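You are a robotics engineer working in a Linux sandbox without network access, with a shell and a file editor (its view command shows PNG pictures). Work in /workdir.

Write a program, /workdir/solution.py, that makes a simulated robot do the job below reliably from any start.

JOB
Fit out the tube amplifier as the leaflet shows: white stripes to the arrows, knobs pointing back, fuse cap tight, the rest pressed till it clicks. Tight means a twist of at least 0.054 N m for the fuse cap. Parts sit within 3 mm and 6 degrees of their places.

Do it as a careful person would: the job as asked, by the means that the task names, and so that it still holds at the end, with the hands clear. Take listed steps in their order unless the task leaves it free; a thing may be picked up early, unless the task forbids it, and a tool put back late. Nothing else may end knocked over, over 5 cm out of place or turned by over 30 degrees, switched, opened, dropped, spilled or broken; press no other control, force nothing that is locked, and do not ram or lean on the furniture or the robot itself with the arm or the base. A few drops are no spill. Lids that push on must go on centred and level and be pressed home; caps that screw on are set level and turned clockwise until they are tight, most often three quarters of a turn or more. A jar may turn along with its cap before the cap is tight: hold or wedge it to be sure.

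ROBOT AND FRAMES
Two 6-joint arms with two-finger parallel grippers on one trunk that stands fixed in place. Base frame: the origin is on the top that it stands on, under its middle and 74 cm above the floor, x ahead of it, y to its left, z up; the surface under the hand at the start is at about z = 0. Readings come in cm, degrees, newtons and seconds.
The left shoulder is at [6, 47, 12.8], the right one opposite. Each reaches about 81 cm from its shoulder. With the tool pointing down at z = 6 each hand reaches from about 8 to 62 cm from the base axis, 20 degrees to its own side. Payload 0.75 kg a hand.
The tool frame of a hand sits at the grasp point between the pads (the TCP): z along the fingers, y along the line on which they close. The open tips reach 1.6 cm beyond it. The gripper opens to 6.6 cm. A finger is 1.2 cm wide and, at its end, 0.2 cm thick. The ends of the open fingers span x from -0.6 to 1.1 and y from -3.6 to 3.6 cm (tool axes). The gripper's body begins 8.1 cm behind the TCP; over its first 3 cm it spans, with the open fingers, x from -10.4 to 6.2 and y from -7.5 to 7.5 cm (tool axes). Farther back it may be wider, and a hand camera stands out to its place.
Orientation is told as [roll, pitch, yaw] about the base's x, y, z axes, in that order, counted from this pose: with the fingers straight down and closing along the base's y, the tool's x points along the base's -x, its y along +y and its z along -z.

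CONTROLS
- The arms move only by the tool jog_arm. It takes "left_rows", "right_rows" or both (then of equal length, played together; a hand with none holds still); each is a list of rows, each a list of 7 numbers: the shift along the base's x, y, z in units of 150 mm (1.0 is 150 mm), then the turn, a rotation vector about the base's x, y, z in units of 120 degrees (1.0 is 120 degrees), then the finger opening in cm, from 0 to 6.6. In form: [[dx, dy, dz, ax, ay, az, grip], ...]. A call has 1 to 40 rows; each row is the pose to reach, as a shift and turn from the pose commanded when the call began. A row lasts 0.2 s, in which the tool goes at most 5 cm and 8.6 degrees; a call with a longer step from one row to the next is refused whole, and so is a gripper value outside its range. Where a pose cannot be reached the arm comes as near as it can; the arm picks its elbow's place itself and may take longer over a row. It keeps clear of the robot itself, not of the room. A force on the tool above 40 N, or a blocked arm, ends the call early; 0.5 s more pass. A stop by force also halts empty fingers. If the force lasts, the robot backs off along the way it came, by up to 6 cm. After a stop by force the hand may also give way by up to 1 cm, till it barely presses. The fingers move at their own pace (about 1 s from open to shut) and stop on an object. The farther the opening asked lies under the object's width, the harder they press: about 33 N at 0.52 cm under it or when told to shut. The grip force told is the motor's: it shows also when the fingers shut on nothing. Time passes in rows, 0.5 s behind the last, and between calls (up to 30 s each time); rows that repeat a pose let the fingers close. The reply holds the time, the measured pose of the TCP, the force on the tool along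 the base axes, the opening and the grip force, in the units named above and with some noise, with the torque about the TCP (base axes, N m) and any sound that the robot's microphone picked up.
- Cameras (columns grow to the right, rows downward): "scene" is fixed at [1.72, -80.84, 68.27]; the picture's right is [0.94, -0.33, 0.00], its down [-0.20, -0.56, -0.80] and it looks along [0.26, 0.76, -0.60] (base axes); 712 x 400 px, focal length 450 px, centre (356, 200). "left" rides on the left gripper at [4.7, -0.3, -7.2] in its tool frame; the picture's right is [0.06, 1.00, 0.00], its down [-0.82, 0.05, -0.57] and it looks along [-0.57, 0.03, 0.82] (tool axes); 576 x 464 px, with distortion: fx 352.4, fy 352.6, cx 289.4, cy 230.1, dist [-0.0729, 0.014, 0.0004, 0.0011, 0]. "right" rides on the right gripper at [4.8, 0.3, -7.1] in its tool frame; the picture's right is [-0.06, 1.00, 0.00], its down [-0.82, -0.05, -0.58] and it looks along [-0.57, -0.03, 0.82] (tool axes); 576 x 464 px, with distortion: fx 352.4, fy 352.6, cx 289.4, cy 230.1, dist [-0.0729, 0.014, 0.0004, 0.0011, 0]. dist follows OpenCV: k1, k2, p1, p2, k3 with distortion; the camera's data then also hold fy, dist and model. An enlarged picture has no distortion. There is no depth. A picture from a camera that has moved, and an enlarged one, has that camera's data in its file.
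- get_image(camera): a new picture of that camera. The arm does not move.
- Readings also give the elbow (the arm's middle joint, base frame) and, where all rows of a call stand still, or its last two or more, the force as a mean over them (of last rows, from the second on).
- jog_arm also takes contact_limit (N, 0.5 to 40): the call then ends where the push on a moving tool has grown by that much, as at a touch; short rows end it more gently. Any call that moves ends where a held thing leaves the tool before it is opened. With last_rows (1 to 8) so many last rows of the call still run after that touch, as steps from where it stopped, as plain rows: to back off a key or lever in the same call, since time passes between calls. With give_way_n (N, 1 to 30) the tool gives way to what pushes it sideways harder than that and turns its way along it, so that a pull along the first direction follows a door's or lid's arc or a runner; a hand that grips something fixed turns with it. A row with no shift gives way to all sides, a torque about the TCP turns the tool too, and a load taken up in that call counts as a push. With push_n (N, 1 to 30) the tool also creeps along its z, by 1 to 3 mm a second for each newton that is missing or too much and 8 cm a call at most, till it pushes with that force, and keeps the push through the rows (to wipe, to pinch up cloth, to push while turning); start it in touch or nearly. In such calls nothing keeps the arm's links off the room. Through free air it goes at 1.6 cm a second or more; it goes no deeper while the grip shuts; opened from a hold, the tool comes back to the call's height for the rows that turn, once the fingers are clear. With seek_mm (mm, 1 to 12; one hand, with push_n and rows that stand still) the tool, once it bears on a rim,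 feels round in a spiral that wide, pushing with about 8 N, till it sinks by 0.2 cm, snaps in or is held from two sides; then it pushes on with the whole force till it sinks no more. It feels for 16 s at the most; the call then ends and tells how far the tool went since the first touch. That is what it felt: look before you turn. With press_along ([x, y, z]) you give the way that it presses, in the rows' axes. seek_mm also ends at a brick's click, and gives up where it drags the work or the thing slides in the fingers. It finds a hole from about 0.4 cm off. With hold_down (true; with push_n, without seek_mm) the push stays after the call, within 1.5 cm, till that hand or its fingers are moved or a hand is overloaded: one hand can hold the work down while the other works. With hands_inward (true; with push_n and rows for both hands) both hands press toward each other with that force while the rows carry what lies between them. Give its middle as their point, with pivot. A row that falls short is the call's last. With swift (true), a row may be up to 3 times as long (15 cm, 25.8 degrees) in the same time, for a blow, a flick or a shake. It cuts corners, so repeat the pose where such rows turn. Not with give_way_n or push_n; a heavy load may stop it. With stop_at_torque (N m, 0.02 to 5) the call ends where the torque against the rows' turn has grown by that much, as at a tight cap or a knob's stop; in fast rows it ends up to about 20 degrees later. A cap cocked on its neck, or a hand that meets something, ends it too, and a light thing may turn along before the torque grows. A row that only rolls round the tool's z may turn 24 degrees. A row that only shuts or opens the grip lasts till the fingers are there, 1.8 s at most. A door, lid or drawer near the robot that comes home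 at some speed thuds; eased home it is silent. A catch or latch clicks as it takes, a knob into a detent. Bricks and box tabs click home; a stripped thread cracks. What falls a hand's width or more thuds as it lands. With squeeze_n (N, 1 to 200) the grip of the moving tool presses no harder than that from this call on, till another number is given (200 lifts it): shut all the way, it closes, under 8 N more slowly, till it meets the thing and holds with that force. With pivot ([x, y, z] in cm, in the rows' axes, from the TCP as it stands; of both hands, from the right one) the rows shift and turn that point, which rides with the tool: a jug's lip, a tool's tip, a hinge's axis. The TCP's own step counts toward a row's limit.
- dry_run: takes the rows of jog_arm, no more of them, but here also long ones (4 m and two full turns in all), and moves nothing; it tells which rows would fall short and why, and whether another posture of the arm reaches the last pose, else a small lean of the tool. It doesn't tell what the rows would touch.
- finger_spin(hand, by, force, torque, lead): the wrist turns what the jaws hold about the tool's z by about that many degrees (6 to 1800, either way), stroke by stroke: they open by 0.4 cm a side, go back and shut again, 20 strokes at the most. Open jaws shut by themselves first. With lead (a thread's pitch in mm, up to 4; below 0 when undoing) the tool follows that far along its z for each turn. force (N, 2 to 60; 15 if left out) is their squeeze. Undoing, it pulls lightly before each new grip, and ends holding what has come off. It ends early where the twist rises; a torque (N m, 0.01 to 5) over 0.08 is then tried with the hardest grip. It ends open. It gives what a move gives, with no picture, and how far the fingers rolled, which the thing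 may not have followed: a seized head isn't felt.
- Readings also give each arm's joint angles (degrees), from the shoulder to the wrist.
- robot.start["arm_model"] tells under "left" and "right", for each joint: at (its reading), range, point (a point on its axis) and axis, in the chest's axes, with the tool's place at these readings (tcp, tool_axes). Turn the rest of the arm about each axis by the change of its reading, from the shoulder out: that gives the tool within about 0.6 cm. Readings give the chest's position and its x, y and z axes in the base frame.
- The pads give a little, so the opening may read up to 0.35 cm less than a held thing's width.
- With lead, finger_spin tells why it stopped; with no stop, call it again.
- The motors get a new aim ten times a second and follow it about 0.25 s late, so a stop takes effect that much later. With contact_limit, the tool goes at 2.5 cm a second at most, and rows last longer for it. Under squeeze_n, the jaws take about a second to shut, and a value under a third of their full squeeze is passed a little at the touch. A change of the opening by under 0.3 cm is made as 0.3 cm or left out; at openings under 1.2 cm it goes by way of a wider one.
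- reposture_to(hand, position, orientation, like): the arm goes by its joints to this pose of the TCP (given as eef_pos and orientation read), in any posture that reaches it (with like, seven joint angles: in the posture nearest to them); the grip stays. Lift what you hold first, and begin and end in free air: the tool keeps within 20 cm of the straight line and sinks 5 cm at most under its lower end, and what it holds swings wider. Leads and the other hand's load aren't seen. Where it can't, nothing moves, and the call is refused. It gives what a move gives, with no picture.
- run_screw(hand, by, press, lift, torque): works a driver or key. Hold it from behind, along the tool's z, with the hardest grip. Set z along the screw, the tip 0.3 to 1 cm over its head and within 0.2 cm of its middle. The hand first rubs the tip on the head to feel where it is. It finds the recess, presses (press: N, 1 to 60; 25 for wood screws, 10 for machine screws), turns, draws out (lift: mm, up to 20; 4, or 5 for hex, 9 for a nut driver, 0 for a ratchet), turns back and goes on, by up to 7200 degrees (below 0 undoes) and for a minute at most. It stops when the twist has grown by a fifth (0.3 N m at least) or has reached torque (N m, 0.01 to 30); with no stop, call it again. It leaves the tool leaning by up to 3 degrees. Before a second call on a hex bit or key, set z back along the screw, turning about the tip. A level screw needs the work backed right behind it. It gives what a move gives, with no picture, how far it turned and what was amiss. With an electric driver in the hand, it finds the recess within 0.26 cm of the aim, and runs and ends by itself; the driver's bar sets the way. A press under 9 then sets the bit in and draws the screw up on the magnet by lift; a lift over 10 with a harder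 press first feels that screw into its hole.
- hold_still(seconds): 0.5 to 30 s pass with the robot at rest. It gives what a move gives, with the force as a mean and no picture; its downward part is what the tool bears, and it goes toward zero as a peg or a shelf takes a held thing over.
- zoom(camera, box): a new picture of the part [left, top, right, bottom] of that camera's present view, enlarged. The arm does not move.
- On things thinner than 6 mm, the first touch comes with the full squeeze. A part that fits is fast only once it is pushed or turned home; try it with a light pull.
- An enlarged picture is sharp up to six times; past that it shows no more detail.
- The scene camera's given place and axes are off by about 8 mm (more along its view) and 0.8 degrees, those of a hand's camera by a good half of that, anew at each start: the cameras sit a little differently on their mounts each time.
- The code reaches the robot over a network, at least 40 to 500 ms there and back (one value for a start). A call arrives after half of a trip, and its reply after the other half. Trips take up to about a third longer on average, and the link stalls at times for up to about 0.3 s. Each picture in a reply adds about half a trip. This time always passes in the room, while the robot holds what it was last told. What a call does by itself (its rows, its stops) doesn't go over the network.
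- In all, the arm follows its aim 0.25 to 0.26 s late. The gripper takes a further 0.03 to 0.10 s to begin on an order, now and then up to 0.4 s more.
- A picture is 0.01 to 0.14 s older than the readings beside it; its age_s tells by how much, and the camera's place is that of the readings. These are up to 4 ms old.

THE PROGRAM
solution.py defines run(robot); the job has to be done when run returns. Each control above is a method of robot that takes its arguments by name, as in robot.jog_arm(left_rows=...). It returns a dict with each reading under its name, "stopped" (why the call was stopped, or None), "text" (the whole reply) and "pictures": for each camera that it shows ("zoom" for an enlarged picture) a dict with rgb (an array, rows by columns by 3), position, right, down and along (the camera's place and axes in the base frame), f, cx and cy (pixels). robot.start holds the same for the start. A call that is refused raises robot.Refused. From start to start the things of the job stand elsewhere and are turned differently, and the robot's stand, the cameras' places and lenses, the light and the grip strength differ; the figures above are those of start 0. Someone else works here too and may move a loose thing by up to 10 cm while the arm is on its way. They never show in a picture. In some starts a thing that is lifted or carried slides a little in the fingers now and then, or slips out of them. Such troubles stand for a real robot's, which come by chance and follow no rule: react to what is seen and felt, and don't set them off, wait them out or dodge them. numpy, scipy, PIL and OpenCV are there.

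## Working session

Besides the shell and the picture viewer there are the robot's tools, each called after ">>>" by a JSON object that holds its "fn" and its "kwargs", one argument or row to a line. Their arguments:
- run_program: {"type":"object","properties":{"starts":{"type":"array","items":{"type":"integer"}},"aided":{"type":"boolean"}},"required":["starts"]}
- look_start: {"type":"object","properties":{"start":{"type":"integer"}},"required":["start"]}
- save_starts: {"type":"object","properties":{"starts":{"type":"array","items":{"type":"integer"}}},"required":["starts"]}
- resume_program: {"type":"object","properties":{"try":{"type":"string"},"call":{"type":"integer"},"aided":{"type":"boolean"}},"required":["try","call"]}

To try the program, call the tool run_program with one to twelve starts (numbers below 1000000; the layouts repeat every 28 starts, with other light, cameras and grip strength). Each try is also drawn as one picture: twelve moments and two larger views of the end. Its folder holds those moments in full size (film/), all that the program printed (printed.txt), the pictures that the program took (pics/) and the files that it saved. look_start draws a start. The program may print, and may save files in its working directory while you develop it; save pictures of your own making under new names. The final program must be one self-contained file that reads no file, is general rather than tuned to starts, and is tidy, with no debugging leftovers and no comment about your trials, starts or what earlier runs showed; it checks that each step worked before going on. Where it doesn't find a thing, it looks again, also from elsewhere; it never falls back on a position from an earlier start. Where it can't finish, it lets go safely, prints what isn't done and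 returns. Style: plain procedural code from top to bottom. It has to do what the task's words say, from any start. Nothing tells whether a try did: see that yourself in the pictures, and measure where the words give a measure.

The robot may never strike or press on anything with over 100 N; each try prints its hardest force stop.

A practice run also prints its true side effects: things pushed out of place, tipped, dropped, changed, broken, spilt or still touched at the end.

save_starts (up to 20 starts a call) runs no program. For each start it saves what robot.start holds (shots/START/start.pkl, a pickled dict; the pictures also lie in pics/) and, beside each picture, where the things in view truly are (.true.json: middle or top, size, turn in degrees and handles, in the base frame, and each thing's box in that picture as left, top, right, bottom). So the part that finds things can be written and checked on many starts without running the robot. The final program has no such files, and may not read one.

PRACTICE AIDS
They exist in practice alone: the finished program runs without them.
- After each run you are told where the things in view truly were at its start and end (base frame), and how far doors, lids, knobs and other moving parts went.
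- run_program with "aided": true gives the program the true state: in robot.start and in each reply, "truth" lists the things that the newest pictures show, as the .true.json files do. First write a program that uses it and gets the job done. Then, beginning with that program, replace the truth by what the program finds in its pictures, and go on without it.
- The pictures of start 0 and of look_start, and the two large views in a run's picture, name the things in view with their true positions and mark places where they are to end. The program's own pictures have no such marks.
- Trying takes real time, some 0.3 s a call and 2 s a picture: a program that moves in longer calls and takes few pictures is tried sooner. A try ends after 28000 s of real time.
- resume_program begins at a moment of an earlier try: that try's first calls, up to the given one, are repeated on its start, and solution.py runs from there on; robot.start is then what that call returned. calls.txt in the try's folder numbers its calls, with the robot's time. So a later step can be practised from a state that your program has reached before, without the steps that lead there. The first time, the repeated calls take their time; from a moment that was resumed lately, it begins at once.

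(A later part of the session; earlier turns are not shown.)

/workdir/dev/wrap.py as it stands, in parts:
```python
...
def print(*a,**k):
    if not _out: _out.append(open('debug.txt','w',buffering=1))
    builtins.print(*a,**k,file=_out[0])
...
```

View /workdir/view/a.png

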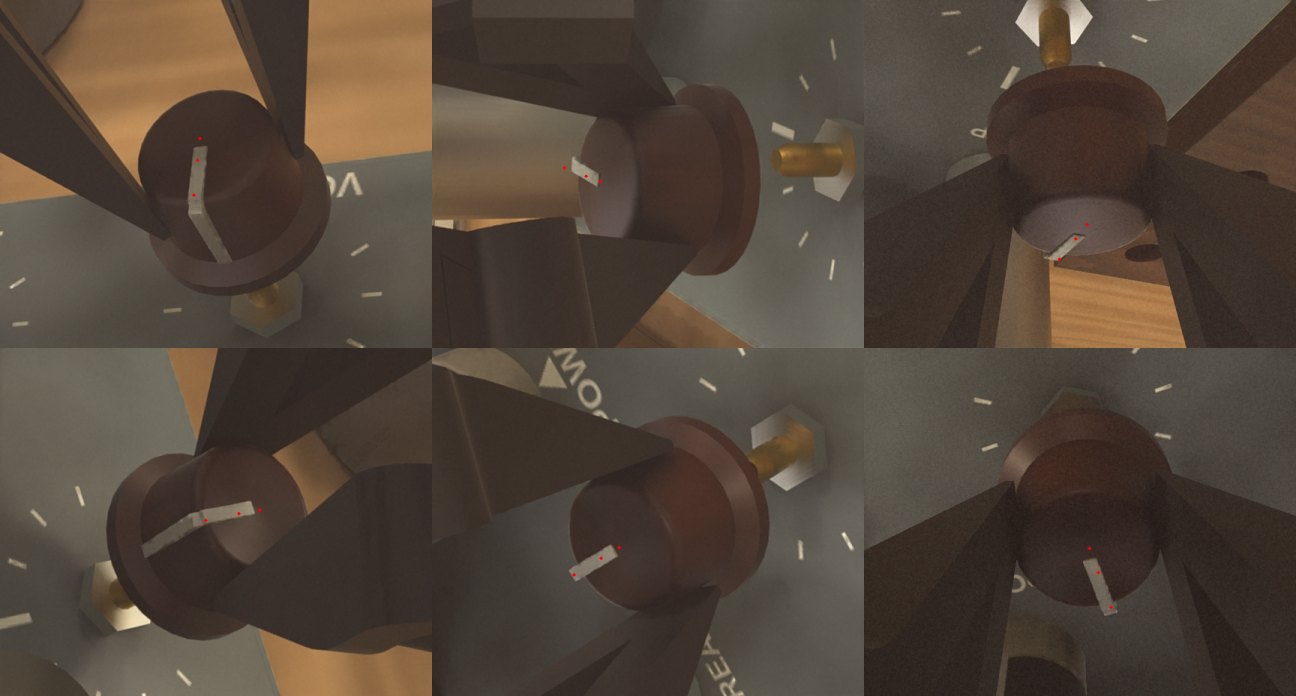

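```bash
cd /workdir && python3 - <<'E'
import glob,re,numpy as np
S={}
for f in sorted(glob.glob('runs/04[56]_*/debug.txt')+glob.glob('runs/05[03]_*/debug.txt')):
    cur=None;prev=''
    for l in open(f):
        if l.startswith('== '): cur=l.split()[1]
        if l.startswith('  held') and prev.startswith('  hover') and ' t' in l:
            d=np.array(re.findall(r'\[(.*?)\]',l)[0].split(),float); t=float(l.split(' t')[-1].split()[0])
            S.setdefault(cur,[]).append((np.hypot(*d[:2]),t,float(l.split()[1]),np.linalg.norm(d[3:])))
        if not l.startswith('  ['): prev=l
for k,v in S.items():
    v=np.array(v); ok=v[:,1]<20; e=np.abs(v[:,0]-v[:,1])[ok]
    print(k,len(v),'true tilt pct50/90/max',np.percentile(v[ok,1],(50,90,100)),'|meas-true|',np.percentile(e,(50,90,100)).round(1),'fit',np.percentile(v[:,2],(0,5,50)).round(2),'shift',np.percentile(v[:,3],(50,90,100)).round(2))
print([(round(a,1),t) for a,t,_,_ in S['knob'] if a>2.2 or t>2])
E
```

```text
capacitor 32 true tilt pct50/90/max [1. 1. 2.] |meas-true| [0.5 0.9 2.6] fit [0.69 0.73 0.84] shift [0.13 0.27 0.32]
rectifier 42 true tilt pct50/90/max [1. 2. 3.] |meas-true| [0.4 0.8 0.9] fit [0.7  0.72 0.74] shift [0.12 0.24 0.36]
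power 91 true tilt pct50/90/max [1. 2. 3.] |meas-true| [0.4 1.1 1.8] fit [0.62 0.66 0.7 ] shift [0.11 0.25 0.53]
preamp 56 true tilt pct50/90/max [1. 2. 2.] |meas-true| [0.6 1.3 2.1] fit [0.63 0.67 0.73] shift [0.12 0.2  0.25]
shield 57 true tilt pct50/90/max [1. 1. 4.] |meas-true| [  0.5   1.  179.7] fit [0.62 0.64 0.71] shift [0.16 0.36 5.97]
fuse 28 true tilt pct50/90/max [0. 1. 1.] |meas-true| [0.6 1.6 3.4] fit [0.67 0.73 0.78] shift [0.12 0.2  0.23]
cap 28 true tilt pct50/90/max [0. 1. 4.] |meas-true| [0.7 1.7 2.4] fit [0.66 0.71 0.77] shift [0.1  0.16 0.2 ]
jewel 28 true tilt pct50/90/max [0. 1. 1.] |meas-true| [0.5 1.4 2.1] fit [0.78 0.81 0.86] shift [0.06 0.11 0.13]
knob 58 true tilt pct50/90/max [1. 1. 2.] |meas-true| [0.6 1.6 5.4] fit [0.56 0.75 0.83] shift [0.08 0.15 0.6 ]
[(np.float64(3.4), 1.0), (np.float64(2.2), 1.0), (np.float64(2.6), 1.0), (np.float64(4.5), 1.0), (np.float64(14.9), 37.0), (np.float64(2.2), 1.0), (np.float64(5.4), 0.0)]
```

```bash
cd /workdir; ls; ls src dev | head -200; wc -l src/*; ls runs | tail -30
```

```text
backup
dev
pics
runs
shots
solution.py
src
start0
view
dev:
build.sh
closeups.pkl
data.py
dl.py
e1.py
e10.py
e11.py
e12.py
e13.py
e14.py
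e2.py
e20.py
e21.py
e22.py
e23.py
e24.py
e3.py
e4.py
e5.py
e6.py
e7.py
e8.py
e9.py
ed.py
ep.py
fake.py
fit.pkl
fit2.pkl
keepedge.pkl
keepout.pkl
kin.py
lags.pkl
lay.py
lib.py
lib0.py
lint.py
mont.py
mt.py
p1.py
plot.py
pm.py
reepisode.py
res.pkl
series.pkl
sfm.pkl
sfm.py
sfm2.pkl
sfm3.pkl
sumr.py
t1.py
t10.py
t100.py
t101.py
t102.py
t103.py
t104.py
t105.py
t106.py
t107.py
t108.py
t109.py
t11.py
t110.py
t111.py
t112.py
t113.py
t12.py
t13.py
t14.py
t15.py
t16.py
t17.py
t18.py
t19.py
t2.py
t20.py
t21.py
t22.py
t23.py
t24.py
t25.py
t26.py
t27.py
t28.py
t29.py
t3.py
t30.py
t31.py
t32.py
t33.py
t34.py
t35.py
t36.py
t37.py
t38.py
t39.py
t4.py
t40.py
t41.py
t42.py
t43.py
t44.py
t45.py
t46.py
t47.py
t48.py
t49.py
t5.py
t50.py
t51.py
t52.py
t53.py
t54.py
t55.py
t56.py
t57.py
t58.py
t59.py
t6.py
t60.py
t61.py
t62.py
t63.py
t64.py
t65.py
t66.py
t67.py
t68.py
t69.py
t7.py
t70.py
t71.py
t72.py
t73.py
t74.py
t75.py
t76.py
t77.py
t78.py
t79.py
t8.py
t80.py
t81.py
t82.py
t83.py
t84.py
t85.py
t86.py
t87.py
t88.py
t89.py
t9.py
t90.py
t91.py
t92.py
t93.py
t94.py
t95.py
t96.py
t97.py
t98.py
t99.py
tl.py
truthworld.py
viz.py
wrap.py
x2.py
xlib.py

src:
01_geometry.py
02_space.py
03_motion.py
04_pictures.py
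05_chassis.py
06_parts.py
07_finding.py
08_fitting.py
09_setup.py
10_looking.py
11_planning.py
12_handling.py
13_seating.py
14_job.py
   179 src/01_geometry.py
   142 src/02_space.py
   223 src/03_motion.py
   109 src/04_pictures.py
   223 src/05_chassis.py
   119 src/06_parts.py
   196 src/07_finding.py
   191 src/08_fitting.py
   163 src/09_setup.py
   244 src/10_looking.py
   167 src/11_planning.py
   220 src/12_handling.py
   237 src/13_seating.py
   165 src/14_job.py
  2578 total
048_start7
049_start181
049_start184
049_start187
049_start190
049_start193
049_start197
049_start200
049_start206
050_start225
050_start229
050_start231
050_start238
050_start239
050_start241
050_start242
050_start245
050_start251
051_start242
052_start260
052_start261
052_start262
052_start263
052_start264
052_start265
052_start266
052_start267
052_start268
053_start260
053_start268
```

```bash
cd /workdir; cat src/10_looking.py; cat src/08_fitting.py
```

```text
# ---------------------------------------------------------------- looking for parts

TABLE_SPOTS = np.c_[(*grid(np.arange(-4, 66, 0.7), np.arange(-55, 55, 0.7), [0]),)]
SEARCH_ORDER = ('capacitor', 'rectifier', 'power', 'shield', 'preamp', 'jewel', 'knob', 'cap', 'fuse')  # the plainest first
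UNKNOWN, KNOWN, CHECKED = range(3)  # where a part's mark is; checked means seen in the fingers that hold it now


def new_part(kind, pose):
    return {'kind': kind, 'pose': pose, 'holder': None, 'in_tool': None, 'job': None, 'mark': UNKNOWN}


def loose_parts():
    return [part for part in world['parts'] if part['job'] is None]


def held_parts():
    return [part for part in world['parts'] if part['holder'] is not None]


def fitted_solids():
    return [solid for part in world['parts'] if part['job'] for solid in part_solids(part['kind'], part['pose'])]


def standing_solids():
    """What hides the table: the robot's stand, the chassis with what is on it, and the leaflet."""
    leaflet = leaflet_solid(world['leaflet'] @ shift(-0.5, 0, 0), 23.5)
    return robot_stand() + chassis_solids(world['chassis']) + fitted_solids() + [leaflet]


def beyond_table(views):
    """Which of the table's spots lie past its right or its front edge, where whole rows of them show no wood."""
    wood = standing_out(TABLE_SPOTS, views, ['ground']).reshape(len(np.unique(TABLE_SPOTS[:, X])), -1)
    edges = []
    for axis, rows in ((X, wood.mean(1)), (Y, wood.mean(0))):
        places = np.unique(TABLE_SPOTS[:, axis])
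        edges.append(places[np.argmax(rows > -0.1)] + 2 * (rows[0] <= -0.1))
    return (TABLE_SPOTS[:, :2] < edges).any(1)


def weigh_views(pictures, on_deck, neighbours=()):
    """The pictures, weighed for a search of the deck or else of the table and the block."""
    body, *fittings = chassis_solids(world['chassis'])
    hidden_by = robot_stand() + fittings + fitted_solids() if on_deck else standing_solids()
    top = (body, 'deck') if on_deck else (block_solid(world['block']), 'block')
    return [weigh_colours(picture, [*hidden_by, *neighbours], *top) for picture in pictures]


def likely_poses(kind, views, spots, last_places):
    """Poses of a part over the spots and how likely: less where it was sought in vain or far from where it got away."""
    doubts, least = np.zeros(len(spots)) + sum(length((spots - place)[:, :2]) < 3 for place in world['in_vain'][kind]), 0.3
    if kind in world['lost']:
        away = np.min([length((spots - place)[:, :2]) for place in [world['lost'][kind], *last_places]], 0)
        doubts, least = doubts + np.digitize(away, (10, 22)), 0.12
    return [(pose, fit * 0.7 ** count) for count in np.unique(doubts)
            for pose, fit in find_resting(kind, views, spots[doubts == count]) if fit > least]


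def fuse_in_block():
    """The fuse's pose in its hole, where it is hard to see from afar: sure, unless a close look has just failed there."""
    ends = world['block'] @ shift([-7.6, 7.6], 0, 0.4)
    pose = ends[length(ends[:, :3, 3]).argmin()]
    return pose, all(length(place[:2] - pose[:2, 3]) > 1 for place in world['in_vain']['fuse'][-1:])


def survey(pictures):
    """Find the leaflet, the block and all the parts that are still loose; one that is hidden keeps its last place."""
    hidden_by = robot_stand() + chassis_solids(world['chassis']) + fitted_solids()
    views = [weigh_colours(picture, hidden_by) for picture in pictures]
    (leaflet, leaflet_fit), (block, block_fit) = find_leaflet(views), find_block(views)
    if leaflet_fit < 0.3 or block_fit < 0.15:
        raise Setback('the leaflet or the block is not to be seen')
    earlier, fitted = loose_parts(), [part for part in world['parts'] if part['job']]
    world.update(leaflet=leaflet, block=block, back=leaflet[X, 3] + LEAFLET_DEPTH, parts=fitted)
    world['fixtures'] = [leaflet_solid(leaflet, 22), block_solid(block)]
    missing = [job[0] for job in JOBS if all(part['job'] != job for part in world['parts'])]
    views = weigh_views(pictures, on_deck=False)
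    deck_views = weigh_views(pictures, on_deck=True) if set(missing) & set(world['lost']) else []
    behind, aside, _ = apply(inverse(leaflet), TABLE_SPOTS).T
    spots = TABLE_SPOTS[(behind < np.where(np.abs(aside) < 24, 0, LEAFLET_DEPTH - 6)) & ~beyond_table(views)]
    for kind in sorted(missing, key=SEARCH_ORDER.index):
        last = [part['pose'] for part in earlier if part['kind'] == kind
                and gap_at(apply(part['pose'], middle_of(kind)), surroundings()) > 0.5]
        places = [pose[:3, 3] for pose in last
                  if all(length((pose[:3, 3] - place)[:2]) > 5 for place in world['in_vain'][kind])]
        found = [(pose, 0) for pose in last] + likely_poses(kind, views, spots[~over_deck(spots)], places)
        found += likely_poses(kind, deck_views, spots[over_deck(spots)], places) if kind in world['lost'] else []
        found += [fuse_in_block()] if kind == 'fuse' else []
        if found:
            pose = max(found, key=lambda one: one[1] + 0.1 * usual(kind, one[0]))[0]
            world['parts'].append(new_part(kind, pose))
            for view in views + deck_views:
                covered = outline_mask(view, carry(pose, part_balls(kind)), 0.3)
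                view['evidence'][covered], view['open'][covered] = 0, False
                view['solids'] += part_solids(kind, pose)


def direction(slant, azimuth):
    return (turn(Z, azimuth) @ turn(Y, slant))[..., :3, Z]


def view_part(hand, part, wished, earlier=(), border=1.0):
    """An enlarged picture of a part from as near to one of the wished directions as can be, unlike the earlier ones."""
    kind, pose = part['kind'], pose_of(part)
    target, balls = apply(pose, middle_of(kind)), arm_balls(OTHER[hand])
    slant, azimuth, distance = grid(np.arange(0, 101, 10) * DEG, np.arange(0, 360, 15) * DEG, (19, 26, 36))
    ways = direction(slant, azimuth)
    heights = np.linspace(max(outline(kind)[0][0], 0), outline(kind)[0][-1], 6)
    points = apply(pose, np.outer(heights, (0, 0, 1)))
    sights = unit((target + ways * distance[:, None])[:, None] - points)
    along = ((balls[:, :3] - points[:, None]) * sights[:, :, None]).sum(-1)
    aside = np.square(balls[:, :3] - points[:, None]).sum(-1) - along ** 2
    blocked = ((aside < np.square(balls[:, 3] + 0.5)) & (along > 0.3) & (along < distance[:, None, None])).any(-1)
    rays = points[:, None] + sights[:, :, None] * np.arange(1.5, 20)[:, None]
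    blocked |= gap_at(rays, surroundings(without=[part])).min(-1) < 0.6
    cost = 2.5 * angle_between(ways[:, None], np.reshape(wished, (-1, 3))).min(1) + 4 * blocked.mean(1) + 0.03 * distance
    for picture in earlier:
        cost += 10 * np.maximum(np.abs(ways @ unit(picture['pose'][:3, 3] - target)) - 0.55, 0)
    eye, roll = grid(np.arange(len(ways)), np.arange(0, 360, 30) * DEG)
    cameras = cameras_looking(target, distance[eye], slant[eye], azimuth[eye], roll)
    q, ok = joints_for(hand, cameras @ inverse(world[hand]['mount']))
    q = q[ok][np.argsort((cost[eye] + 0.15 * length(q - world[hand]['q']))[ok])]
    for some in np.array_split(q, len(q) // 150 + 1):
        for goal in some[clearance(hand, some, surroundings(), OPEN) > 2][:2]:
            way = find_way(hand, world[hand]['q'], goal)
            if way is not None:
                follow(hand, way)
                return take_picture(hand, target, size_of(kind) + border)
    raise Setback(f'the {hand} camera cannot get a view of the {kind}')


def rest(hand):
    """Take an empty hand out of the way, with its fingers open."""
    if np.abs(world[hand]['q'] - REST).max() > 5 * DEG:
        travel(hand, REST)
    if world[hand]['grip'] < OPEN:
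        set_fingers(hand, OPEN)


def ring_of_directions(slant, pose=np.eye(4)):
    return direction(slant, np.arange(0, 360, 10) * DEG) @ pose[:3, :3].T


def nearest_hand(part):
    """The hand on whose side a part is, once the other one is out of its way."""
    hand = 'left' if part['pose'][Y, 3] > 0 else 'right'
    rest(OTHER[hand])
    if world[hand]['grip'] < OPEN:
        rest(hand)
    return hand


def poses_like(kind, pose):
    """The poses that a part's colours do not tell from this one: the thin fuse shifted, a short lying part swung round."""
    if kind == 'fuse':
        return shift(*grid((-0.5, 0, 0.5), (-0.5, 0, 0.5), [0])) @ pose
    middle = shift(*apply(pose, middle_of(kind)))
    swings = TURNS if kind in SHORT_PARTS and kind in world['lost'] and abs(pose[Z, Z]) < 0.9 else np.zeros(1)
    return middle @ turn(Z, swings) @ inverse(middle) @ pose


def fit_resting(part, pictures, solids):
    """The pose in which close pictures show a part to rest, about where it was thought to be."""
    kind, middle, guesses = part['kind'], apply(part['pose'], middle_of(part['kind'])), [(part['pose'], 0)]
    if kind != 'fuse' or kind in world['lost']:
        neighbours = [s for other in world['parts'] if other is not part for s in part_solids(other['kind'], other['pose'])]
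        near = (length(TABLE_SPOTS[:, :2] - middle[:2]) < 2.2) & (over_deck(TABLE_SPOTS) == over_deck(middle))
        guesses += find_resting(kind, weigh_views(pictures, over_deck(middle), neighbours), TABLE_SPOTS[near])
    fits = [(*fit_either_way(kind, like, pictures, free_on_top(0.25), solids), max(colour, 0))
            for guess, colour in guesses for like in poses_like(kind, guess)]
    pose, fit, colour = max(fits, key=lambda one: one[1] + 0.4 * one[2] + 0.08 * usual(kind, one[0]))
    if fit + 0.4 * min(colour, 0.45) < 0.64:
        world['in_vain'][kind].append(middle)
        raise Setback(f'the {kind} is no longer where it was seen')
    print('  rest fit', round(fit, 2), truth_of(dict(part, pose=pose)))  # DEBUG
    return pose


def measure_resting(part):
    """Look closely at a part that rests somewhere: whether it is still there, just how it lies, where its mark is."""
    kind, solids, hand = part['kind'], surroundings(without=[part]), nearest_hand(part)
    lying, ends = abs(part['pose'][Z, Z]) < 0.9, np.outer((1, -1), part['pose'][:3, Z])
    pictures = [view_part(hand, part, ring_of_directions(0 if lying else 35 * DEG), border=2.5)]
    wished = unit(ends + (0, 0, 1)) if kind in BORES and lying else ring_of_directions(45 * DEG)
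    pictures.append(view_part(hand, part, wished, pictures, border=2.5))
    pose = fit_resting(part, pictures, solids)
    lying, ends = abs(pose[Z, Z]) < 0.9, np.outer((1, -1), pose[:3, Z])
    for _ in range(2 if kind in BORES else 0):
        if abs(right_end_up(kind, pose, pictures)) < 0.03:
            pictures.append(view_part(hand, part, unit(ends + (0, 0, 0.7)), border=2.5))
    if kind in BORES and right_end_up(kind, pose, pictures) < 0:
        pose = turned_over(kind, pose)
    part.update(pose=pose, mark=UNKNOWN)
    wished = unit(np.outer((-1, 1), pose[:3, Y]) + (0, 0, 0.8)) if lying else ring_of_directions(55 * DEG)
    for _ in range(3 if kind in MARKS else 0):
        angle = find_mark(kind, pose, pictures, solids)
        if angle is not None:
            part.update(pose=pose @ turn(Z, angle), mark=KNOWN)
            break
        pictures.append(view_part(hand, part, wished, pictures))


def measure_held(part):
    """Have the free hand's camera look at a held part, and note how it sits in the fingers."""
    kind, holder = part['kind'], part['holder']
    hand, pose, solids = OTHER[holder], pose_of(part), surroundings()
    if world[hand]['grip'] < OPEN:
        set_fingers(hand, OPEN)
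    slant = (45 if kind == 'knob' else 80) * DEG
    beside_mark = direction(slant, np.array([-35, 35]) * DEG) @ pose[:3, :3].T
    pictures = [view_part(hand, part, beside_mark if kind in MARKS else ring_of_directions(slant, pose))]
    pictures.append(view_part(hand, part, ring_of_directions(slant, pose), pictures))
    pictures.append(take_picture(holder, apply(pose, middle_of(kind)), size_of(kind) + 1))
    rest(hand)
    tool = tool_pose(holder)
    for picture in pictures:
        picture['pose'] = tool @ inverse(tool_pose(holder, picture['stance'][holder][0])) @ picture['pose']
    for doubt in (0.25, 0.25, 0.6, 0.6):
        pose, fit = fit_either_way(kind, pose_of(part), pictures, free_in_fingers(tool, doubt), solids)
        if fit > 0.6:
            break
    if fit < 0.4:
        raise Setback(f'the {kind} is not to be made out in the fingers')
    angle = find_mark(kind, pose, pictures, solids, 60 * DEG) if kind in MARKS else None
    if angle is not None:
        part['mark'] = CHECKED
    before = pose_of(part)  # DEBUG
    part['in_tool'] = inverse(tool) @ pose @ turn(Z, angle or 0)
    print('  held', round(fit, 2), angle and round(angle / DEG, 1), dif(before, pose), truth_of(part))  # DEBUG


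def measure_standing(part):
    """Look at a part that has been left in its seat and note how it stands; tells whether it is there."""
    kind, solids, hand = part['kind'], surroundings(without=[part]), nearest_hand(part)
    wished, pictures = ring_of_directions((45 if kind == 'knob' else 65) * DEG), []
    for _ in range(4):
        pictures.append(view_part(hand, part, wished, pictures))
        pose, fit = fit_edges(kind, part['pose'], pictures[-2:], np.diag([2 * DEG, 2 * DEG, 0, 0.1, 0.1, 0.3]), solids)
        if fit > 0.4 and len(pictures) > 1:
            part['pose'] = pose @ turn(Z, kind in MARKS and find_mark(kind, pose, pictures, solids) or 0)
            print('  stands', round(fit, 2), dif(seat_of(part['job']), part['pose']), truth_of(part))  # DEBUG
            return True
    return False


# ---------------------------------------------------------------- measuring parts by their edges

EDGE_STEP = 0.02  # cm between the samples across an edge
COLOUR_SCALE = np.float32([0.4, 0.5, 1])  # changes of a colour's three numbers that stand out alike
BORES = {  # three radii, the first two astride the bore's rim, and the end that shows it
    'shield': ((0.35, 0.75, 1.1), 1), 'cap': ((0.92, 0.5, 0.1), -1),
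}


def contour(kind, eye):
    """Points on the edges that a part shows to an eye, and the edges' directions, all in the part's frame."""
    corners, points, ways = OUTLINES[kind], [], []
    heights, radii = outline(kind)
    normals = unit(np.c_[np.diff(heights), -np.diff(radii)])
    aside, bearing, step = length(eye[:2]), heading(eye), 0.07 * size_of(kind)

    def add(height, radius, angle, rise, widen, around):
        out = np.c_[np.cos(angle), np.sin(angle), 0 * angle]
        points.append(np.reshape(radius, (-1, 1)) * out + np.outer(height, (0, 0, 1)))
        ways.append(widen * out + around * np.cross((0, 0, 1), out) + (0, 0, rise))

    limits = (normals[:, 0] * radii[:-1] + normals[:, 1] * (heights[:-1] - eye[Z])) / aside
    for i in np.flatnonzero(heights[:-1] >= 0):
        (outward, upward), span = normals[i], np.hypot(heights[i + 1] - heights[i], radii[i + 1] - radii[i])
        if abs(limits[i]) < outward and span > 0.3:
            count = int(span / step) + 1
            share, side = grid((np.arange(count) + 0.5) / count, (-1, 1))
            add(heights[i] + share * span * outward, radii[i] - share * span * upward,
                bearing + side * np.arccos(limits[i] / outward), outward, -upward, 0)
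        if i > 0 and heights[i - 1] >= 0:
            angle = np.linspace(0, 2 * np.pi, int(2 * np.pi * radii[i] / step) + 1)[1:]
            before, after = (normals[i - 1:i + 1, :1] * np.cos(angle) > limits[i - 1:i + 1, None])
            sharp = normals[i - 1] @ normals[i] < 0.5 or corners[i - 1][2] != corners[i][2]
            angle = angle[(before != after) | (before & sharp)]
            add(np.full(len(angle), heights[i]), radii[i], bearing + angle, 0, 0, 1)
    points, ways = np.vstack(points), np.vstack(ways)
    rays = points[:, None] + unit(eye - points)[:, None] * np.arange(0.2, 2 * size_of(kind), 0.2)[:, None]
    buried = length(rays[..., :2]) < radius_at(kind, rays[..., Z]) - 0.04
    buried &= (rays[..., Z] > 0) & (rays[..., Z] < heights[-1] - 0.02)
    return points[~buried.any(1)], ways[~buried.any(1)]


def in_sight(picture, points, solids):
    """Which of the points the picture shows, with neither the robot's fingers nor a solid in front of them."""
    eye = picture['pose'][:3, 3]
    sight, far = unit(points - eye), length(points - eye)
    seen = inside(picture, project(picture, points), 4)
    for hand, (q, width) in picture['stance'].items():
        balls = carry(tool_pose(hand, q), finger_balls(width, dense=True))
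        if hand != picture['hand']:
            balls = np.vstack([balls, arm_balls(hand, q, width)])
        along = sight @ (balls[:, :3] - eye).T
        aside = np.sqrt(np.maximum(np.square(balls[:, :3] - eye).sum(1) - along ** 2, 0))
        seen &= ~((aside < balls[:, 3] + 0.12) & (along > 0) & (along < far[:, None] + 0.5 * balls[:, 3])).any(1)
    rays = points[:, None] - sight[:, None] * np.arange(0.5, 16, 0.7)[:, None]
    return seen & (gap_at(rays, solids).min(1) > 0.05)


def edge_profiles(kind, pose, picture, reach, solids):
    """Across each edge point: how much it looks like an edge at each offset, and how offsets follow the pose."""
    points, ways = contour(kind, apply(inverse(pose), picture['pose'][:3, 3]))
    points, ways = apply(pose, points), ways @ pose[:3, :3].T
    seen = in_sight(picture, points, solids)
    if not seen.any():
        return np.zeros((0, 2 * reach + 1), np.float32), np.zeros((0, 6))
    points, ways = points[seen], ways[seen]
    sight = unit(points - picture['pose'][:3, 3])
    across = unit(np.cross(ways, sight))
    offsets, sideways = np.arange(-reach, reach + 1) * EDGE_STEP, np.linspace(-0.08, 0.08, 5)
    places = (points[:, None, None] + offsets[:, None, None] * across[:, None, None]
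              + sideways[:, None] * np.cross(sight, across)[:, None, None])
    profiles = sample(colours(picture) / COLOUR_SCALE, project(picture, places)).mean(2)
    slope = length(np.gradient(cv2.GaussianBlur(profiles, (7, 1), 1.2), axis=1)) / EDGE_STEP
    slope = np.maximum(slope - 0.3 * cv2.blur(slope, (15, 1)), 0)
    return slope / (slope + 0.6), np.c_[np.cross(points - apply(pose, middle_of(kind)), across), across] / EDGE_STEP


def fit_edges(kind, pose, pictures, freedom, solids):
    """The pose that lays a part's edges best on those in the pictures, and how well they lie (0 to 1).

    Each row of `freedom` is one standard deviation of a way in which the pose may be off: a rotation
    vector about the part's middle and a shift, in base axes.
    """
    values, centre = np.zeros(len(freedom)), shift(*apply(pose, middle_of(kind)))

    def moved(values):
        return centre @ nudge(values @ freedom) @ inverse(centre) @ pose

    for spreads, reach in (((1, 0.6, 0.35, 0.2), 50), ((0.25, 0.15, 0.09, 0.05, 0.03), 20)):
        found = [edge_profiles(kind, moved(values), picture, reach, solids) for picture in pictures]
        strength, follow_pose = np.vstack([f[0] for f in found]), np.vstack([f[1] for f in found]) @ freedom.T
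        if len(strength) < 12:
            return pose, 0.0
        best, lines = np.zeros((1, len(values))), np.arange(len(strength))
        for spread in spreads:
            scatter = RANDOM.normal(0, spread, (1500, len(values))) * RANDOM.uniform(0, 1, (1500, 1)) ** 0.5
            steps = best[np.arange(1500) % len(best)] + scatter
            smooth = cv2.GaussianBlur(strength, (31, 1), 0.5 + 2.5 * spread)
            scores = smooth[lines, np.clip(steps @ follow_pose.T + reach + 0.5, 0, 2 * reach).astype(int)].mean(1)
            best = steps[np.argsort(0.003 * np.square(values + steps).sum(1) - scores)[:20]]
        values = values + best[:5].mean(0)
    return moved(values), scores.max()


def free_on_top(doubt):
    """How the pose of a part that rests on a top may be off."""
    return np.diag([1 * DEG, 1 * DEG, doubt * 12 * DEG, doubt, doubt, 0.04])


def free_in_fingers(tool, doubt):
    """How the pose of a held part may be off: mostly by a slide or a swing between the pads."""
    in_tool = np.diag([1.5 * DEG, doubt * 20 * DEG, 1.5 * DEG, doubt, min(doubt, 0.12), doubt])
    return in_tool @ np.kron(np.eye(2), tool[:3, :3].T)


def find_mark(kind, pose, pictures, solids, most_aslant=75 * DEG):
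    """The angle about the part's axis at which the pictures show its white mark, or None."""
    (low, inner), (high, outer), width = MARKS[kind]
    angles, share = np.arange(360) * DEG, np.linspace(0, 1, 7)[:, None]
    across = np.array([-0.85, -0.3, 0, 0.3, 0.85]) * width
    line = np.stack(np.broadcast_arrays(inner + share * (outer - inner), across, low + share * (high - low)), -1)
    total, weights, squarest = np.zeros((3, 360))
    for picture in pictures:
        frames = fit_edges(kind, pose, [picture], np.diag([0.5 * DEG] * 3 + [0.05] * 3), solids)[0] @ turn(Z, angles)
        points = apply(frames, line.reshape(-1, 3)).reshape(360, 7, 5, 3)
        normals = frames[:, :3, :3] @ unit(np.array([high - low, 0, inner - outer]) * (1 if high > low else -1))
        light = sample(colours(picture)[..., 2], project(picture, points))
        contrast = np.median(light[..., 1:4].min(-1) - light[..., ::4].max(-1), 1)
        facing = (normals * unit(picture['pose'][:3, 3] - points[:, 3, 2])).sum(1)
        facing *= in_sight(picture, points[:, 3, 2], solids)
        weight = np.clip(facing - 0.25, 0, 0.4)
        total, weights, squarest = total + weight * contrast, weights + weight, np.maximum(squarest, facing)
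    contrast = total / (weights + 0.05)
    if contrast.max() < 0.25 or squarest[contrast.argmax()] < np.cos(most_aslant):
        return None
    near = (contrast > 0.5 * contrast.max()) & (np.abs(wrap(angles - angles[contrast.argmax()])) < 12 * DEG)
    angle = np.angle((contrast * np.exp(1j * angles))[near].sum())
    return angle + (pointer_slant(pose @ turn(Z, angle), pictures) if kind == 'knob' else 0)


def pointer_slant(pose, pictures):
    """How much further a knob is turned than a pose has it, told by the way in which its white bar runs."""
    along, across = np.linspace(0.3, 0.95, 14), np.linspace(-0.3, 0.3, 61)
    points = apply(pose, np.stack(np.broadcast_arrays(along[:, None], across, MARKS['knob'][0][0]), -1))
    slants, trust = [0.0], [20.0]
    for picture in pictures:
        light = sample(colours(picture)[..., 2], project(picture, points))
        dark, bright = np.percentile(light, (25, 88))
        white = np.clip(3 * (light - dark) / max(bright - dark, 0.1) - 1, 0, 1)
        middles = white @ across / (white.sum(1) + 1e-9)
        line = np.polyfit(along, middles, 1)
        if white.mean(1).min() > 0.25:
            facing = unit(picture['pose'][:3, 3] - pose[:3, 3]) @ pose[:3, Z]
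            slants.append(line[0])
            trust.append(facing / (np.abs(middles - np.polyval(line, along)).max() + 0.003))
    return np.average(slants, weights=np.square(trust))


def copper_stem(pose, pictures):
    """How plainly the pictures show the copper stem in the lower third of a preamp tube."""
    stem, plain = apply(pose, np.outer(np.linspace(0.3, 1, 8), (0, 0, 1))), []
    for picture in pictures:
        across = unit(np.cross(pose[:3, Z], picture['pose'][:3, 3] - pose[:3, 3]))
        points = stem + np.linspace(-0.2, 0.2, 21)[:, None, None] * across
        redness = sample(colours(picture)[..., 0], project(picture, points)).mean(1)
        plain.append(redness.max() - np.median(redness))
    return np.mean(plain)


def right_end_up(kind, pose, pictures):
    """Above 0 where the pictures show a part's bore at the end at which the pose has it, below 0 where at the other."""
    (radii, bored_end), angles, vote = BORES[kind], np.arange(0, 360, 15) * DEG, 0
    for picture, (height, way) in itertools.product(pictures, ((0, -1), (outline(kind)[0][-2], 1))):
        facing = way * pose[:3, Z] @ unit(picture['pose'][:3, 3] - apply(pose, (0, 0, height)))
        rings = apply(pose, [[(r * np.cos(a), r * np.sin(a), height) for a in angles] for r in radii])
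        if facing > 0.3 and in_sight(picture, rings[1], standing_solids()).mean() > 0.8:
            shades = sample(colours(picture) / COLOUR_SCALE, project(picture, rings))
            at_rim, beyond = length(np.median(np.diff(shades, axis=0), 1))
            vote += way * bored_end * np.clip(at_rim - beyond - 0.12, -0.12, 0.12)
    return vote


def fit_either_way(kind, pose, pictures, freedom, solids):
    """Like fit_edges, but a part whose ends look alike is also tried the other way round."""
    if kind != 'preamp' and kind not in BORES:
        return fit_edges(kind, pose, pictures, freedom, solids)
    fits = [fit_edges(kind, guess, pictures, freedom, solids) for guess in (pose, turned_over(kind, pose))]
    signs = [right_end_up(kind, pose, pictures) if kind in BORES else copper_stem(pose, pictures) for pose, _ in fits]
    return fits[np.argmax([0.5 * fit + sign for (_, fit), sign in zip(fits, signs)] + np.array([0.02, 0]))]
```

```bash
cd /workdir; cat src/12_handling.py; cat src/14_job.py
```

```text
# ---------------------------------------------------------------- handling

PADS = np.array([0, 0, 1.0])  # where the fingers bear on a part, in the tool frame
NO_FURTHER = {'left': 0, 'right': 0}  # the costs to go where any grasp will do


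def centred(in_tool):
    """A part's pose in the tool frame once the pads have squared it up between them."""
    axis, spot = in_tool[:3, Z], apply(in_tool, (0, 0, apply(inverse(in_tool), PADS)[Z]))
    if abs(axis[Y]) > 0.7:
        return in_tool
    square = nudge(np.r_[np.cross(axis, unit(axis * (1, 0, 1))), 0, 0, 0])
    return shift(spot[X], 0, spot[Z]) @ square @ shift(*-spot) @ in_tool


def reach_for(hand, pose):
    q = joints_for(hand, pose)[0]
    if joint_margin(q) < -3 * DEG:
        raise Setback(f'the {hand} arm does not reach there')
    travel(hand, q)


def ease_to(hand, goal):
    """Go a short way in a straight line and settle there; meeting anything is a setback."""
    if glide(hand, goal, stride=0.8)['stopped']:
        raise Setback(f'the {hand} hand was stopped on its way')
    settle(hand, goal)


def close_on(hand, part, grasp, width, spare=SPARE):
    """Go up to a part, make sure of its pose with the hand's own camera, and shut the fingers on it."""
    kind, pose = part['kind'], pose_of(part)
    world['tried'].append(pose @ grasp)
    set_fingers(hand, width + SPARE)
    reach_for(hand, pose @ grasp @ shift(0, 0, -BACK_OFF))
    picture = take_picture(hand, apply(pose, middle_of(kind)), size_of(kind) + 1)
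    pose = pose_of(part)
    freedom = free_on_top(0.1) if part['holder'] is None else free_in_fingers(tool_pose(part['holder']), 0.05)
    seen, fit = fit_edges(kind, pose, [picture], freedom, surroundings(without=[part]))
    print('  relook', round(fit, 2), difference(pose, seen)[3:].round(2))  # DEBUG
    if fit < 0.4:
        raise Setback(f'the {kind} is not where it was')
    try:
        if spare < SPARE:
            set_fingers(hand, width + spare)
        ease_to(hand, seen @ grasp @ shift(0, 0, -2.5))
        ease_to(hand, seen @ grasp)
        held = set_fingers(hand, 0)
        if not max(width - 0.6, width / 2) < held < width + 0.6:
            raise Setback(f'the fingers shut to {held:.1f} cm, which is not the {kind}')
    except Setback:
        set_fingers(hand, width + spare)
        glide(hand, seen @ grasp @ shift(0, 0, -BACK_OFF))
        raise
    part.update(holder=hand, width=held, mark=min(part['mark'], KNOWN), in_tool=centred(inverse(tool_pose(hand)) @ seen))


def let_go(hand, back=BACK_OFF):
    """Open the fingers a little and draw them back along themselves."""
    set_fingers(hand, world[hand]['width'] + SPARE)
    glide(hand, tool_pose(hand) @ shift(0, 0, -back), stride=1.0)


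def best_pick(kind, pose, solids, to_go=NO_FURTHER):
    """The least cost of getting a resting part home, and the hand, grasp, width and spare opening to begin with."""
    grasps, widths, misfit = grasps_of(kind)
    choices = []
    for hand in HANDS:
        onwards = np.minimum(to_go[hand], misfit + SET_DOWN_COST[kind])
        costs = pick_costs(hand, pose @ grasps, widths + SPARE, solids) + onwards
        choices.append((costs.min(), hand, grasps[costs.argmin()], widths[costs.argmin()], SPARE))
    if min(choice[0] for choice in choices) > SET_DOWN_COST[kind] + 2:
        grasps, widths = pinches_of(kind)
        for hand in HANDS:
            costs = pick_costs(hand, pose @ grasps, widths + SPARE / 2, solids, 0.55, -0.15) + SET_DOWN_COST[kind] + 2
            choices.append((costs.min(), hand, grasps[costs.argmin()], widths[costs.argmin()], SPARE / 2))
    return min(choices, key=lambda choice: choice[0])


def pick_up(part, to_go=NO_FURTHER):
    """Lift a resting part in the grasp that gets it home most easily."""
    cost, hand, *grip = best_pick(part['kind'], part['pose'], surroundings(without=[part]), to_go)
    if cost >= HOPELESS:
        world['in_vain'][part['kind']].append(apply(part['pose'], middle_of(part['kind'])))
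        raise Setback(f"there is no way to take the {part['kind']}")
    print('  pick', hand, describe(grip[0]), grip[2], cost.round(1))  # DEBUG
    rest(OTHER[hand])
    close_on(hand, part, *grip)
    glide(hand, shift(0, 0, 4) @ tool_pose(hand), stride=0.8)


def free_spot(part, to_go):
    """A pose on the table from which a held part is easy to take anew, and how high over it the hand has to stop."""
    kind, hand, solids, count = part['kind'], part['holder'], surroundings(), 4000
    spots = TABLE_SPOTS[(np.abs(TABLE_SPOTS[:, :2] - (27, 0)) < (23, 32)).all(1)]
    spots = spots[gap_at(spots + (0, 0, 1), solids) > min(size_of(kind) + 1.5, 3.9)]
    rests = rest_poses(kind)
    rests = rests[usual(kind, rests) | (kind in SHORT_PARTS)]
    headings, spins = turn(Z, RANDOM.uniform(0, 2 * np.pi, (2, count)))
    poses = shift(*RANDOM.choice(spots, count).T) @ headings @ RANDOM.choice(rests, count) @ spins
    poses = poses[gap_to_solids(carry(poses, part_balls(kind)), solids) > 1.5]
    for short in (0, 0.5, 1.2):  # the fingers may reach lower than the part does
        tools = shift(0, 0, short) @ poses @ inverse(part['in_tool'])
        costs = pick_costs(hand, tools, np.full(len(poses), part['width'] + SPARE), solids, 0.55) + 4 * ~usual(kind, poses)
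        if costs.min() < HOPELESS:
            break
    else:
        raise Setback(f'there is no place to set the {kind} down')
    out_of_reach = np.maximum(length(poses[:, :2, 3] - SHOULDER[OTHER[hand]][:2]) - 55, 0)
    solids += [solid for job in JOBS for solid in part_solids(job[0], seat_of(job))]
    some, totals = np.argsort(costs + 0.3 * out_of_reach + RANDOM.uniform(0, 1, len(poses)))[:80], []
    for i in some:
        totals.append(costs[i] + min(best_pick(kind, poses[i], solids, to_go)[0], 100))
        if len(totals) >= 16 and min(totals) < costs.min() + SET_DOWN_COST[kind]:
            break
    return poses[some[np.argmin(totals)]], short


def hover(part, pose, height, leeway=1):
    """Hold a part over a pose and measure it there; tells whether it sits in the fingers about as was thought."""
    planned = over(part, pose, height)
    rest(OTHER[part['holder']])
    reach_for(part['holder'], planned)
    measure_held(part)
    change = difference(planned, over(part, pose, height)) / leeway
    return length(change[:3]) < 12 * DEG and length(change[3:]) < 0.8


def set_down(part, to_go=NO_FURTHER):
    """Put a held part down gently on a free spot of the table."""
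    kind, hand, (pose, short) = part['kind'], part['holder'], free_spot(part, to_go)
    print('  set down', pose[:3, 3], pose[Z, Z].round(1), short)  # DEBUG
    if not hover(part, pose, short + 4, leeway=2):
        raise Setback(f'the {kind} has shifted in the fingers')
    ease_to(hand, over(part, pose, short + 0.8))
    press(hand, over(part, pose, short), apply(part['in_tool'], middle_of(kind)), 7)
    ease_off(hand)
    part.update(holder=None, pose=pose)
    let_go(hand)


def taking_costs(part, to_go):
    """The cost of getting a held part home through the other hand, for each grasp of that hand."""
    grasps, widths, _ = grasps_of(part['kind'])
    return crowding(inverse(part['in_tool']), part['width'], grasps, widths) + to_go[OTHER[part['holder']]]


def hand_over(part, to_go):
    """Pass a held part to the other hand; tells whether there was a way to."""
    kind, giver = part['kind'], part['holder']
    taker, (grasps, widths, _) = OTHER[giver], grasps_of(kind)
    for measured in (False, True):
        costs = taking_costs(part, to_go)
        for best in np.argsort(costs)[:12]:
            place = meeting(giver, inverse(part['in_tool']), grasps[best], kind, (part['width'], widths[best]))
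            if place is not None and costs[best] < HOPELESS:
                break
        else:
            return False
        rest(taker)
        reach_for(giver, place @ inverse(part['in_tool']))
        if not measured:
            measure_held(part)
    print('  pass', taker, describe(grasps[best]), costs[best].round(1), place[:3, 3].round())  # DEBUG
    close_on(taker, part, grasps[best], widths[best])
    let_go(giver, 6)
    rest(giver)
    return True


def show_mark(part):
    """Hold a part up in free air with its mark towards the other hand's camera, and measure it there."""
    kind, hand = part['kind'], part['holder']
    for azimuth, roll in zip(RANDOM.normal(0, 20 * DEG, 20), RANDOM.uniform(0, 2 * np.pi, 20)):
        viewer = cameras_looking(middle_of(kind), 20, 70 * DEG, azimuth, roll) @ inverse(world[OTHER[hand]]['mount'])
        place = meeting(hand, inverse(part['in_tool']), viewer, kind, (part['width'], OPEN))
        if place is not None:
            reach_for(hand, place @ inverse(part['in_tool']))
            measure_held(part)
            break
    if part['mark'] == UNKNOWN:
        part['in_tool'] = part['in_tool'] @ turn(Z, 100 * DEG)
    else:
        part['mark'] = CHECKED


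def grip_of(part):
    """The grasp in which a part is held and its width, each as a list of one."""
    return inverse(part['in_tool'])[None], np.array([part['width']])


def best_seat(part, job):
    """The cost of fitting a held part as it is held, and its seat, turned to suit the arm where that is free."""
    kind = part['kind']
    seats = seat_of(job) @ turn(Z, np.zeros(1) if kind in MARKS else TURNS)
    costs = fit_costs(part['holder'], kind, seats, *grip_of(part), surroundings())
    return costs.min(), seats[costs.argmin()]


def bring_over(part, job):
    """Get a part into a hand that can fit it and hold it, measured, over its seat; gives the seat."""
    kind, to_go = part['kind'], costs_to_go(part, job)
    for _ in range(8):
        if part['holder'] is None:
            measure_resting(part)
            pick_up(part, to_go)
        cost, seat = best_seat(part, job)
        passing, setting_down = taking_costs(part, to_go).min(), SET_DOWN_COST[kind]
        if cost < min(passing, setting_down):
            print('  hover', part['holder'], cost.round(1))  # DEBUG
            as_thought = hover(part, seat, ENTRY[kind] + HOVER)
            if kind in MARKS and part['mark'] != CHECKED and covering(kind, *grip_of(part)) < 0.7:
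                show_mark(part)
            elif as_thought:
                return seat
        elif passing > setting_down or not hand_over(part, to_go):
            set_down(part, to_go)
    raise Setback(f'no grasp of the {kind} that would fit it has come about')


# ---------------------------------------------------------------- the job

ATTEMPTS = 6


def choose_part(kind):
    """Of the loose parts of a kind, the one that is held or else the easiest to take."""
    loose = [part for part in loose_parts() if part['kind'] == kind]
    if not loose:
        raise Setback(f'no loose {kind} is to be seen')
    return min(loose, key=lambda part: -1 if part['holder'] else best_pick(kind, part['pose'], surroundings([part]))[0])


def clear_the_way(job):
    """Move aside any loose part that could no longer be taken once the job's part stands in its seat."""
    for part in loose_parts():
        kind, solids = part['kind'], surroundings([part])
        later = solids + part_solids(job[0], seat_of(job))
        if best_pick(kind, part['pose'], later)[0] >= HOPELESS > best_pick(kind, part['pose'], solids)[0]:
            print('  clearing', kind)  # DEBUG
            measure_resting(part)
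            pick_up(part)
            set_down(part)


def put_in(job):
    """Fetch a part for a job and leave it in its seat."""
    for part in held_parts():
        if part['kind'] != job[0]:
            set_down(part)
    if not held_parts():
        clear_the_way(job)
    part = choose_part(job[0])
    seat = enter(part, job)
    (press_home if job[0] in STANDS else lower_in)(part, seat)
    hand = part['holder']
    part.update(holder=None, pose=seat if world['clicked'] or job[0] == 'fuse' else pose_of(part), job=job)
    let_go(hand, 3)
    return part


def find_in_seat(part):
    """How high over its seat a part stands; one that has not stayed there has to be looked for anew."""
    if not measure_standing(part):
        forget(part)
        raise Setback(f"the {part['kind']} is not to be seen in its seat")
    return from_seat(part, seat_of(part['job']))[Z]


def seen_turned(part):
    """Whether a look shows the mark of a seated part to point elsewhere than it should."""
    return measure_standing(part) and angle_between(part['pose'][:3, X], seat_of(part['job'])[:3, X]) > 5.5 * DEG


def make_fast(part):
    """Get a part that stands in its seat all the way home, and make sure of it."""
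    kind = part['kind']
    if kind == 'cap':
        tighten(part, seat_of(part['job']))
        follow_chassis()
    if kind not in STANDS and find_in_seat(part) > 0.3:
        raise Setback(f'the {kind} stands too high')
    for _ in range(3 if kind in STANDS else 0):
        if not world['clicked']:
            find_in_seat(part)
            press_on_top(part)
    if kind in STANDS and not world['clicked']:
        raise Setback(f'the {kind} does not click')
    part['pose'] = seat_of(part['job'])
    if kind == 'knob' and all(seen_turned(part) for _ in range(2)):
        pull_off(part)
        raise Setback('the knob does not point back')


def check_upright(part, setbacks):
    """Make sure that the later work has not brushed a plugged-in part askew."""
    if setbacks:
        come_free()
    if measure_standing(part) and part['pose'][Z, Z] < np.cos(3.5 * DEG):
        straighten(part, seat_of(part['job']))
        raise Setback('it stood askew')


def do_job(job):
    """Put a part in, unless one already stands in the job's seat, and make it fast."""
    make_fast(next((part for part in world['parts'] if part['job'] == job), None) or put_in(job))


def come_free():
    """Take the push off both hands and draw them away from whatever they were working on."""
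    for hand in HANDS:
        ease_off(hand)
        holding = load_of(hand) is not None
        if not holding and world[hand]['grip'] == 0:
            set_fingers(hand, world[hand]['width'] + SPARE, squeeze_n=200)
        moves = shift(0, 0, [7, 4, 2]) @ tool_pose(hand) if holding else tool_pose(hand) @ shift(0, 0, [-4, -2])
        q, ok = joints_for(hand, moves)
        gaps = clearance(hand, np.vstack([world[hand]['q'], q]), surroundings(), load=load_of(hand))
        if gaps[0] < 1.5 and (ok & (gaps[1:] > gaps[0])).any():
            glide(hand, moves[np.argmax(np.where(ok, gaps[1:], -9))], stride=0.8)


def recover(job, setbacks):
    """Try on with a part that is still held, or set it down to begin afresh; else take stock of the table."""
    come_free()
    pictures = follow_chassis()
    if held_parts():
        if setbacks % 2 == 0:
            set_down(held_parts()[0])
    elif all(part['job'] != job for part in world['parts']):
        survey(pictures + photograph_table(scatter=6))


def get_ready(setbacks):
    """Calibrate the arms and find all things."""
    if setbacks:
        come_free()
    overview = photograph_table(scatter=6 if setbacks else 0)
    if not world['calibrated']:
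        calibrate_on_chassis(overview)
    survey(overview)


def persist(name, step):
    """Take a step, again after each setback; tells whether it has worked."""
    for setbacks in range(ATTEMPTS):
        print('==', name, setbacks)  # DEBUG
        try:
            step(setbacks)
            return True
        except (Setback, ValueError, world['robot'].Refused) as setback:
            print(f'{name}: {setback}')
    return False


def finish():
    """Put down what is still held and take both hands clear."""
    come_free()
    for part in held_parts():
        set_down(part)
    for hand in HANDS:
        rest(hand)


def run(robot):
    """Fit the parts in the leaflet's order, and tell what is not done."""
    begin(robot)
    left_to_do = list(JOBS)

    def next_job(setbacks):
        if setbacks:
            recover(left_to_do[0], setbacks)
        do_job(left_to_do[0])

    if persist('getting ready', get_ready):
        checkpoint('job0')  # DEBUG
        while left_to_do and persist(left_to_do[0][0], next_job):
            left_to_do.pop(0)
            wipe_slate()
            checkpoint(f'job{len(JOBS) - len(left_to_do)}')  # DEBUG
    for part in [] if left_to_do else [part for part in world['parts'] if part['kind'] in PLUGGED_PARTS]:
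        if not persist(part['kind'], lambda setbacks: check_upright(part, setbacks)):
            left_to_do.append(part['job'])
    persist('letting go', lambda _: finish())
    print('Not done: ' + ', '.join(kind for kind, _, _ in left_to_do) if left_to_do else 'All parts are fitted.')
```

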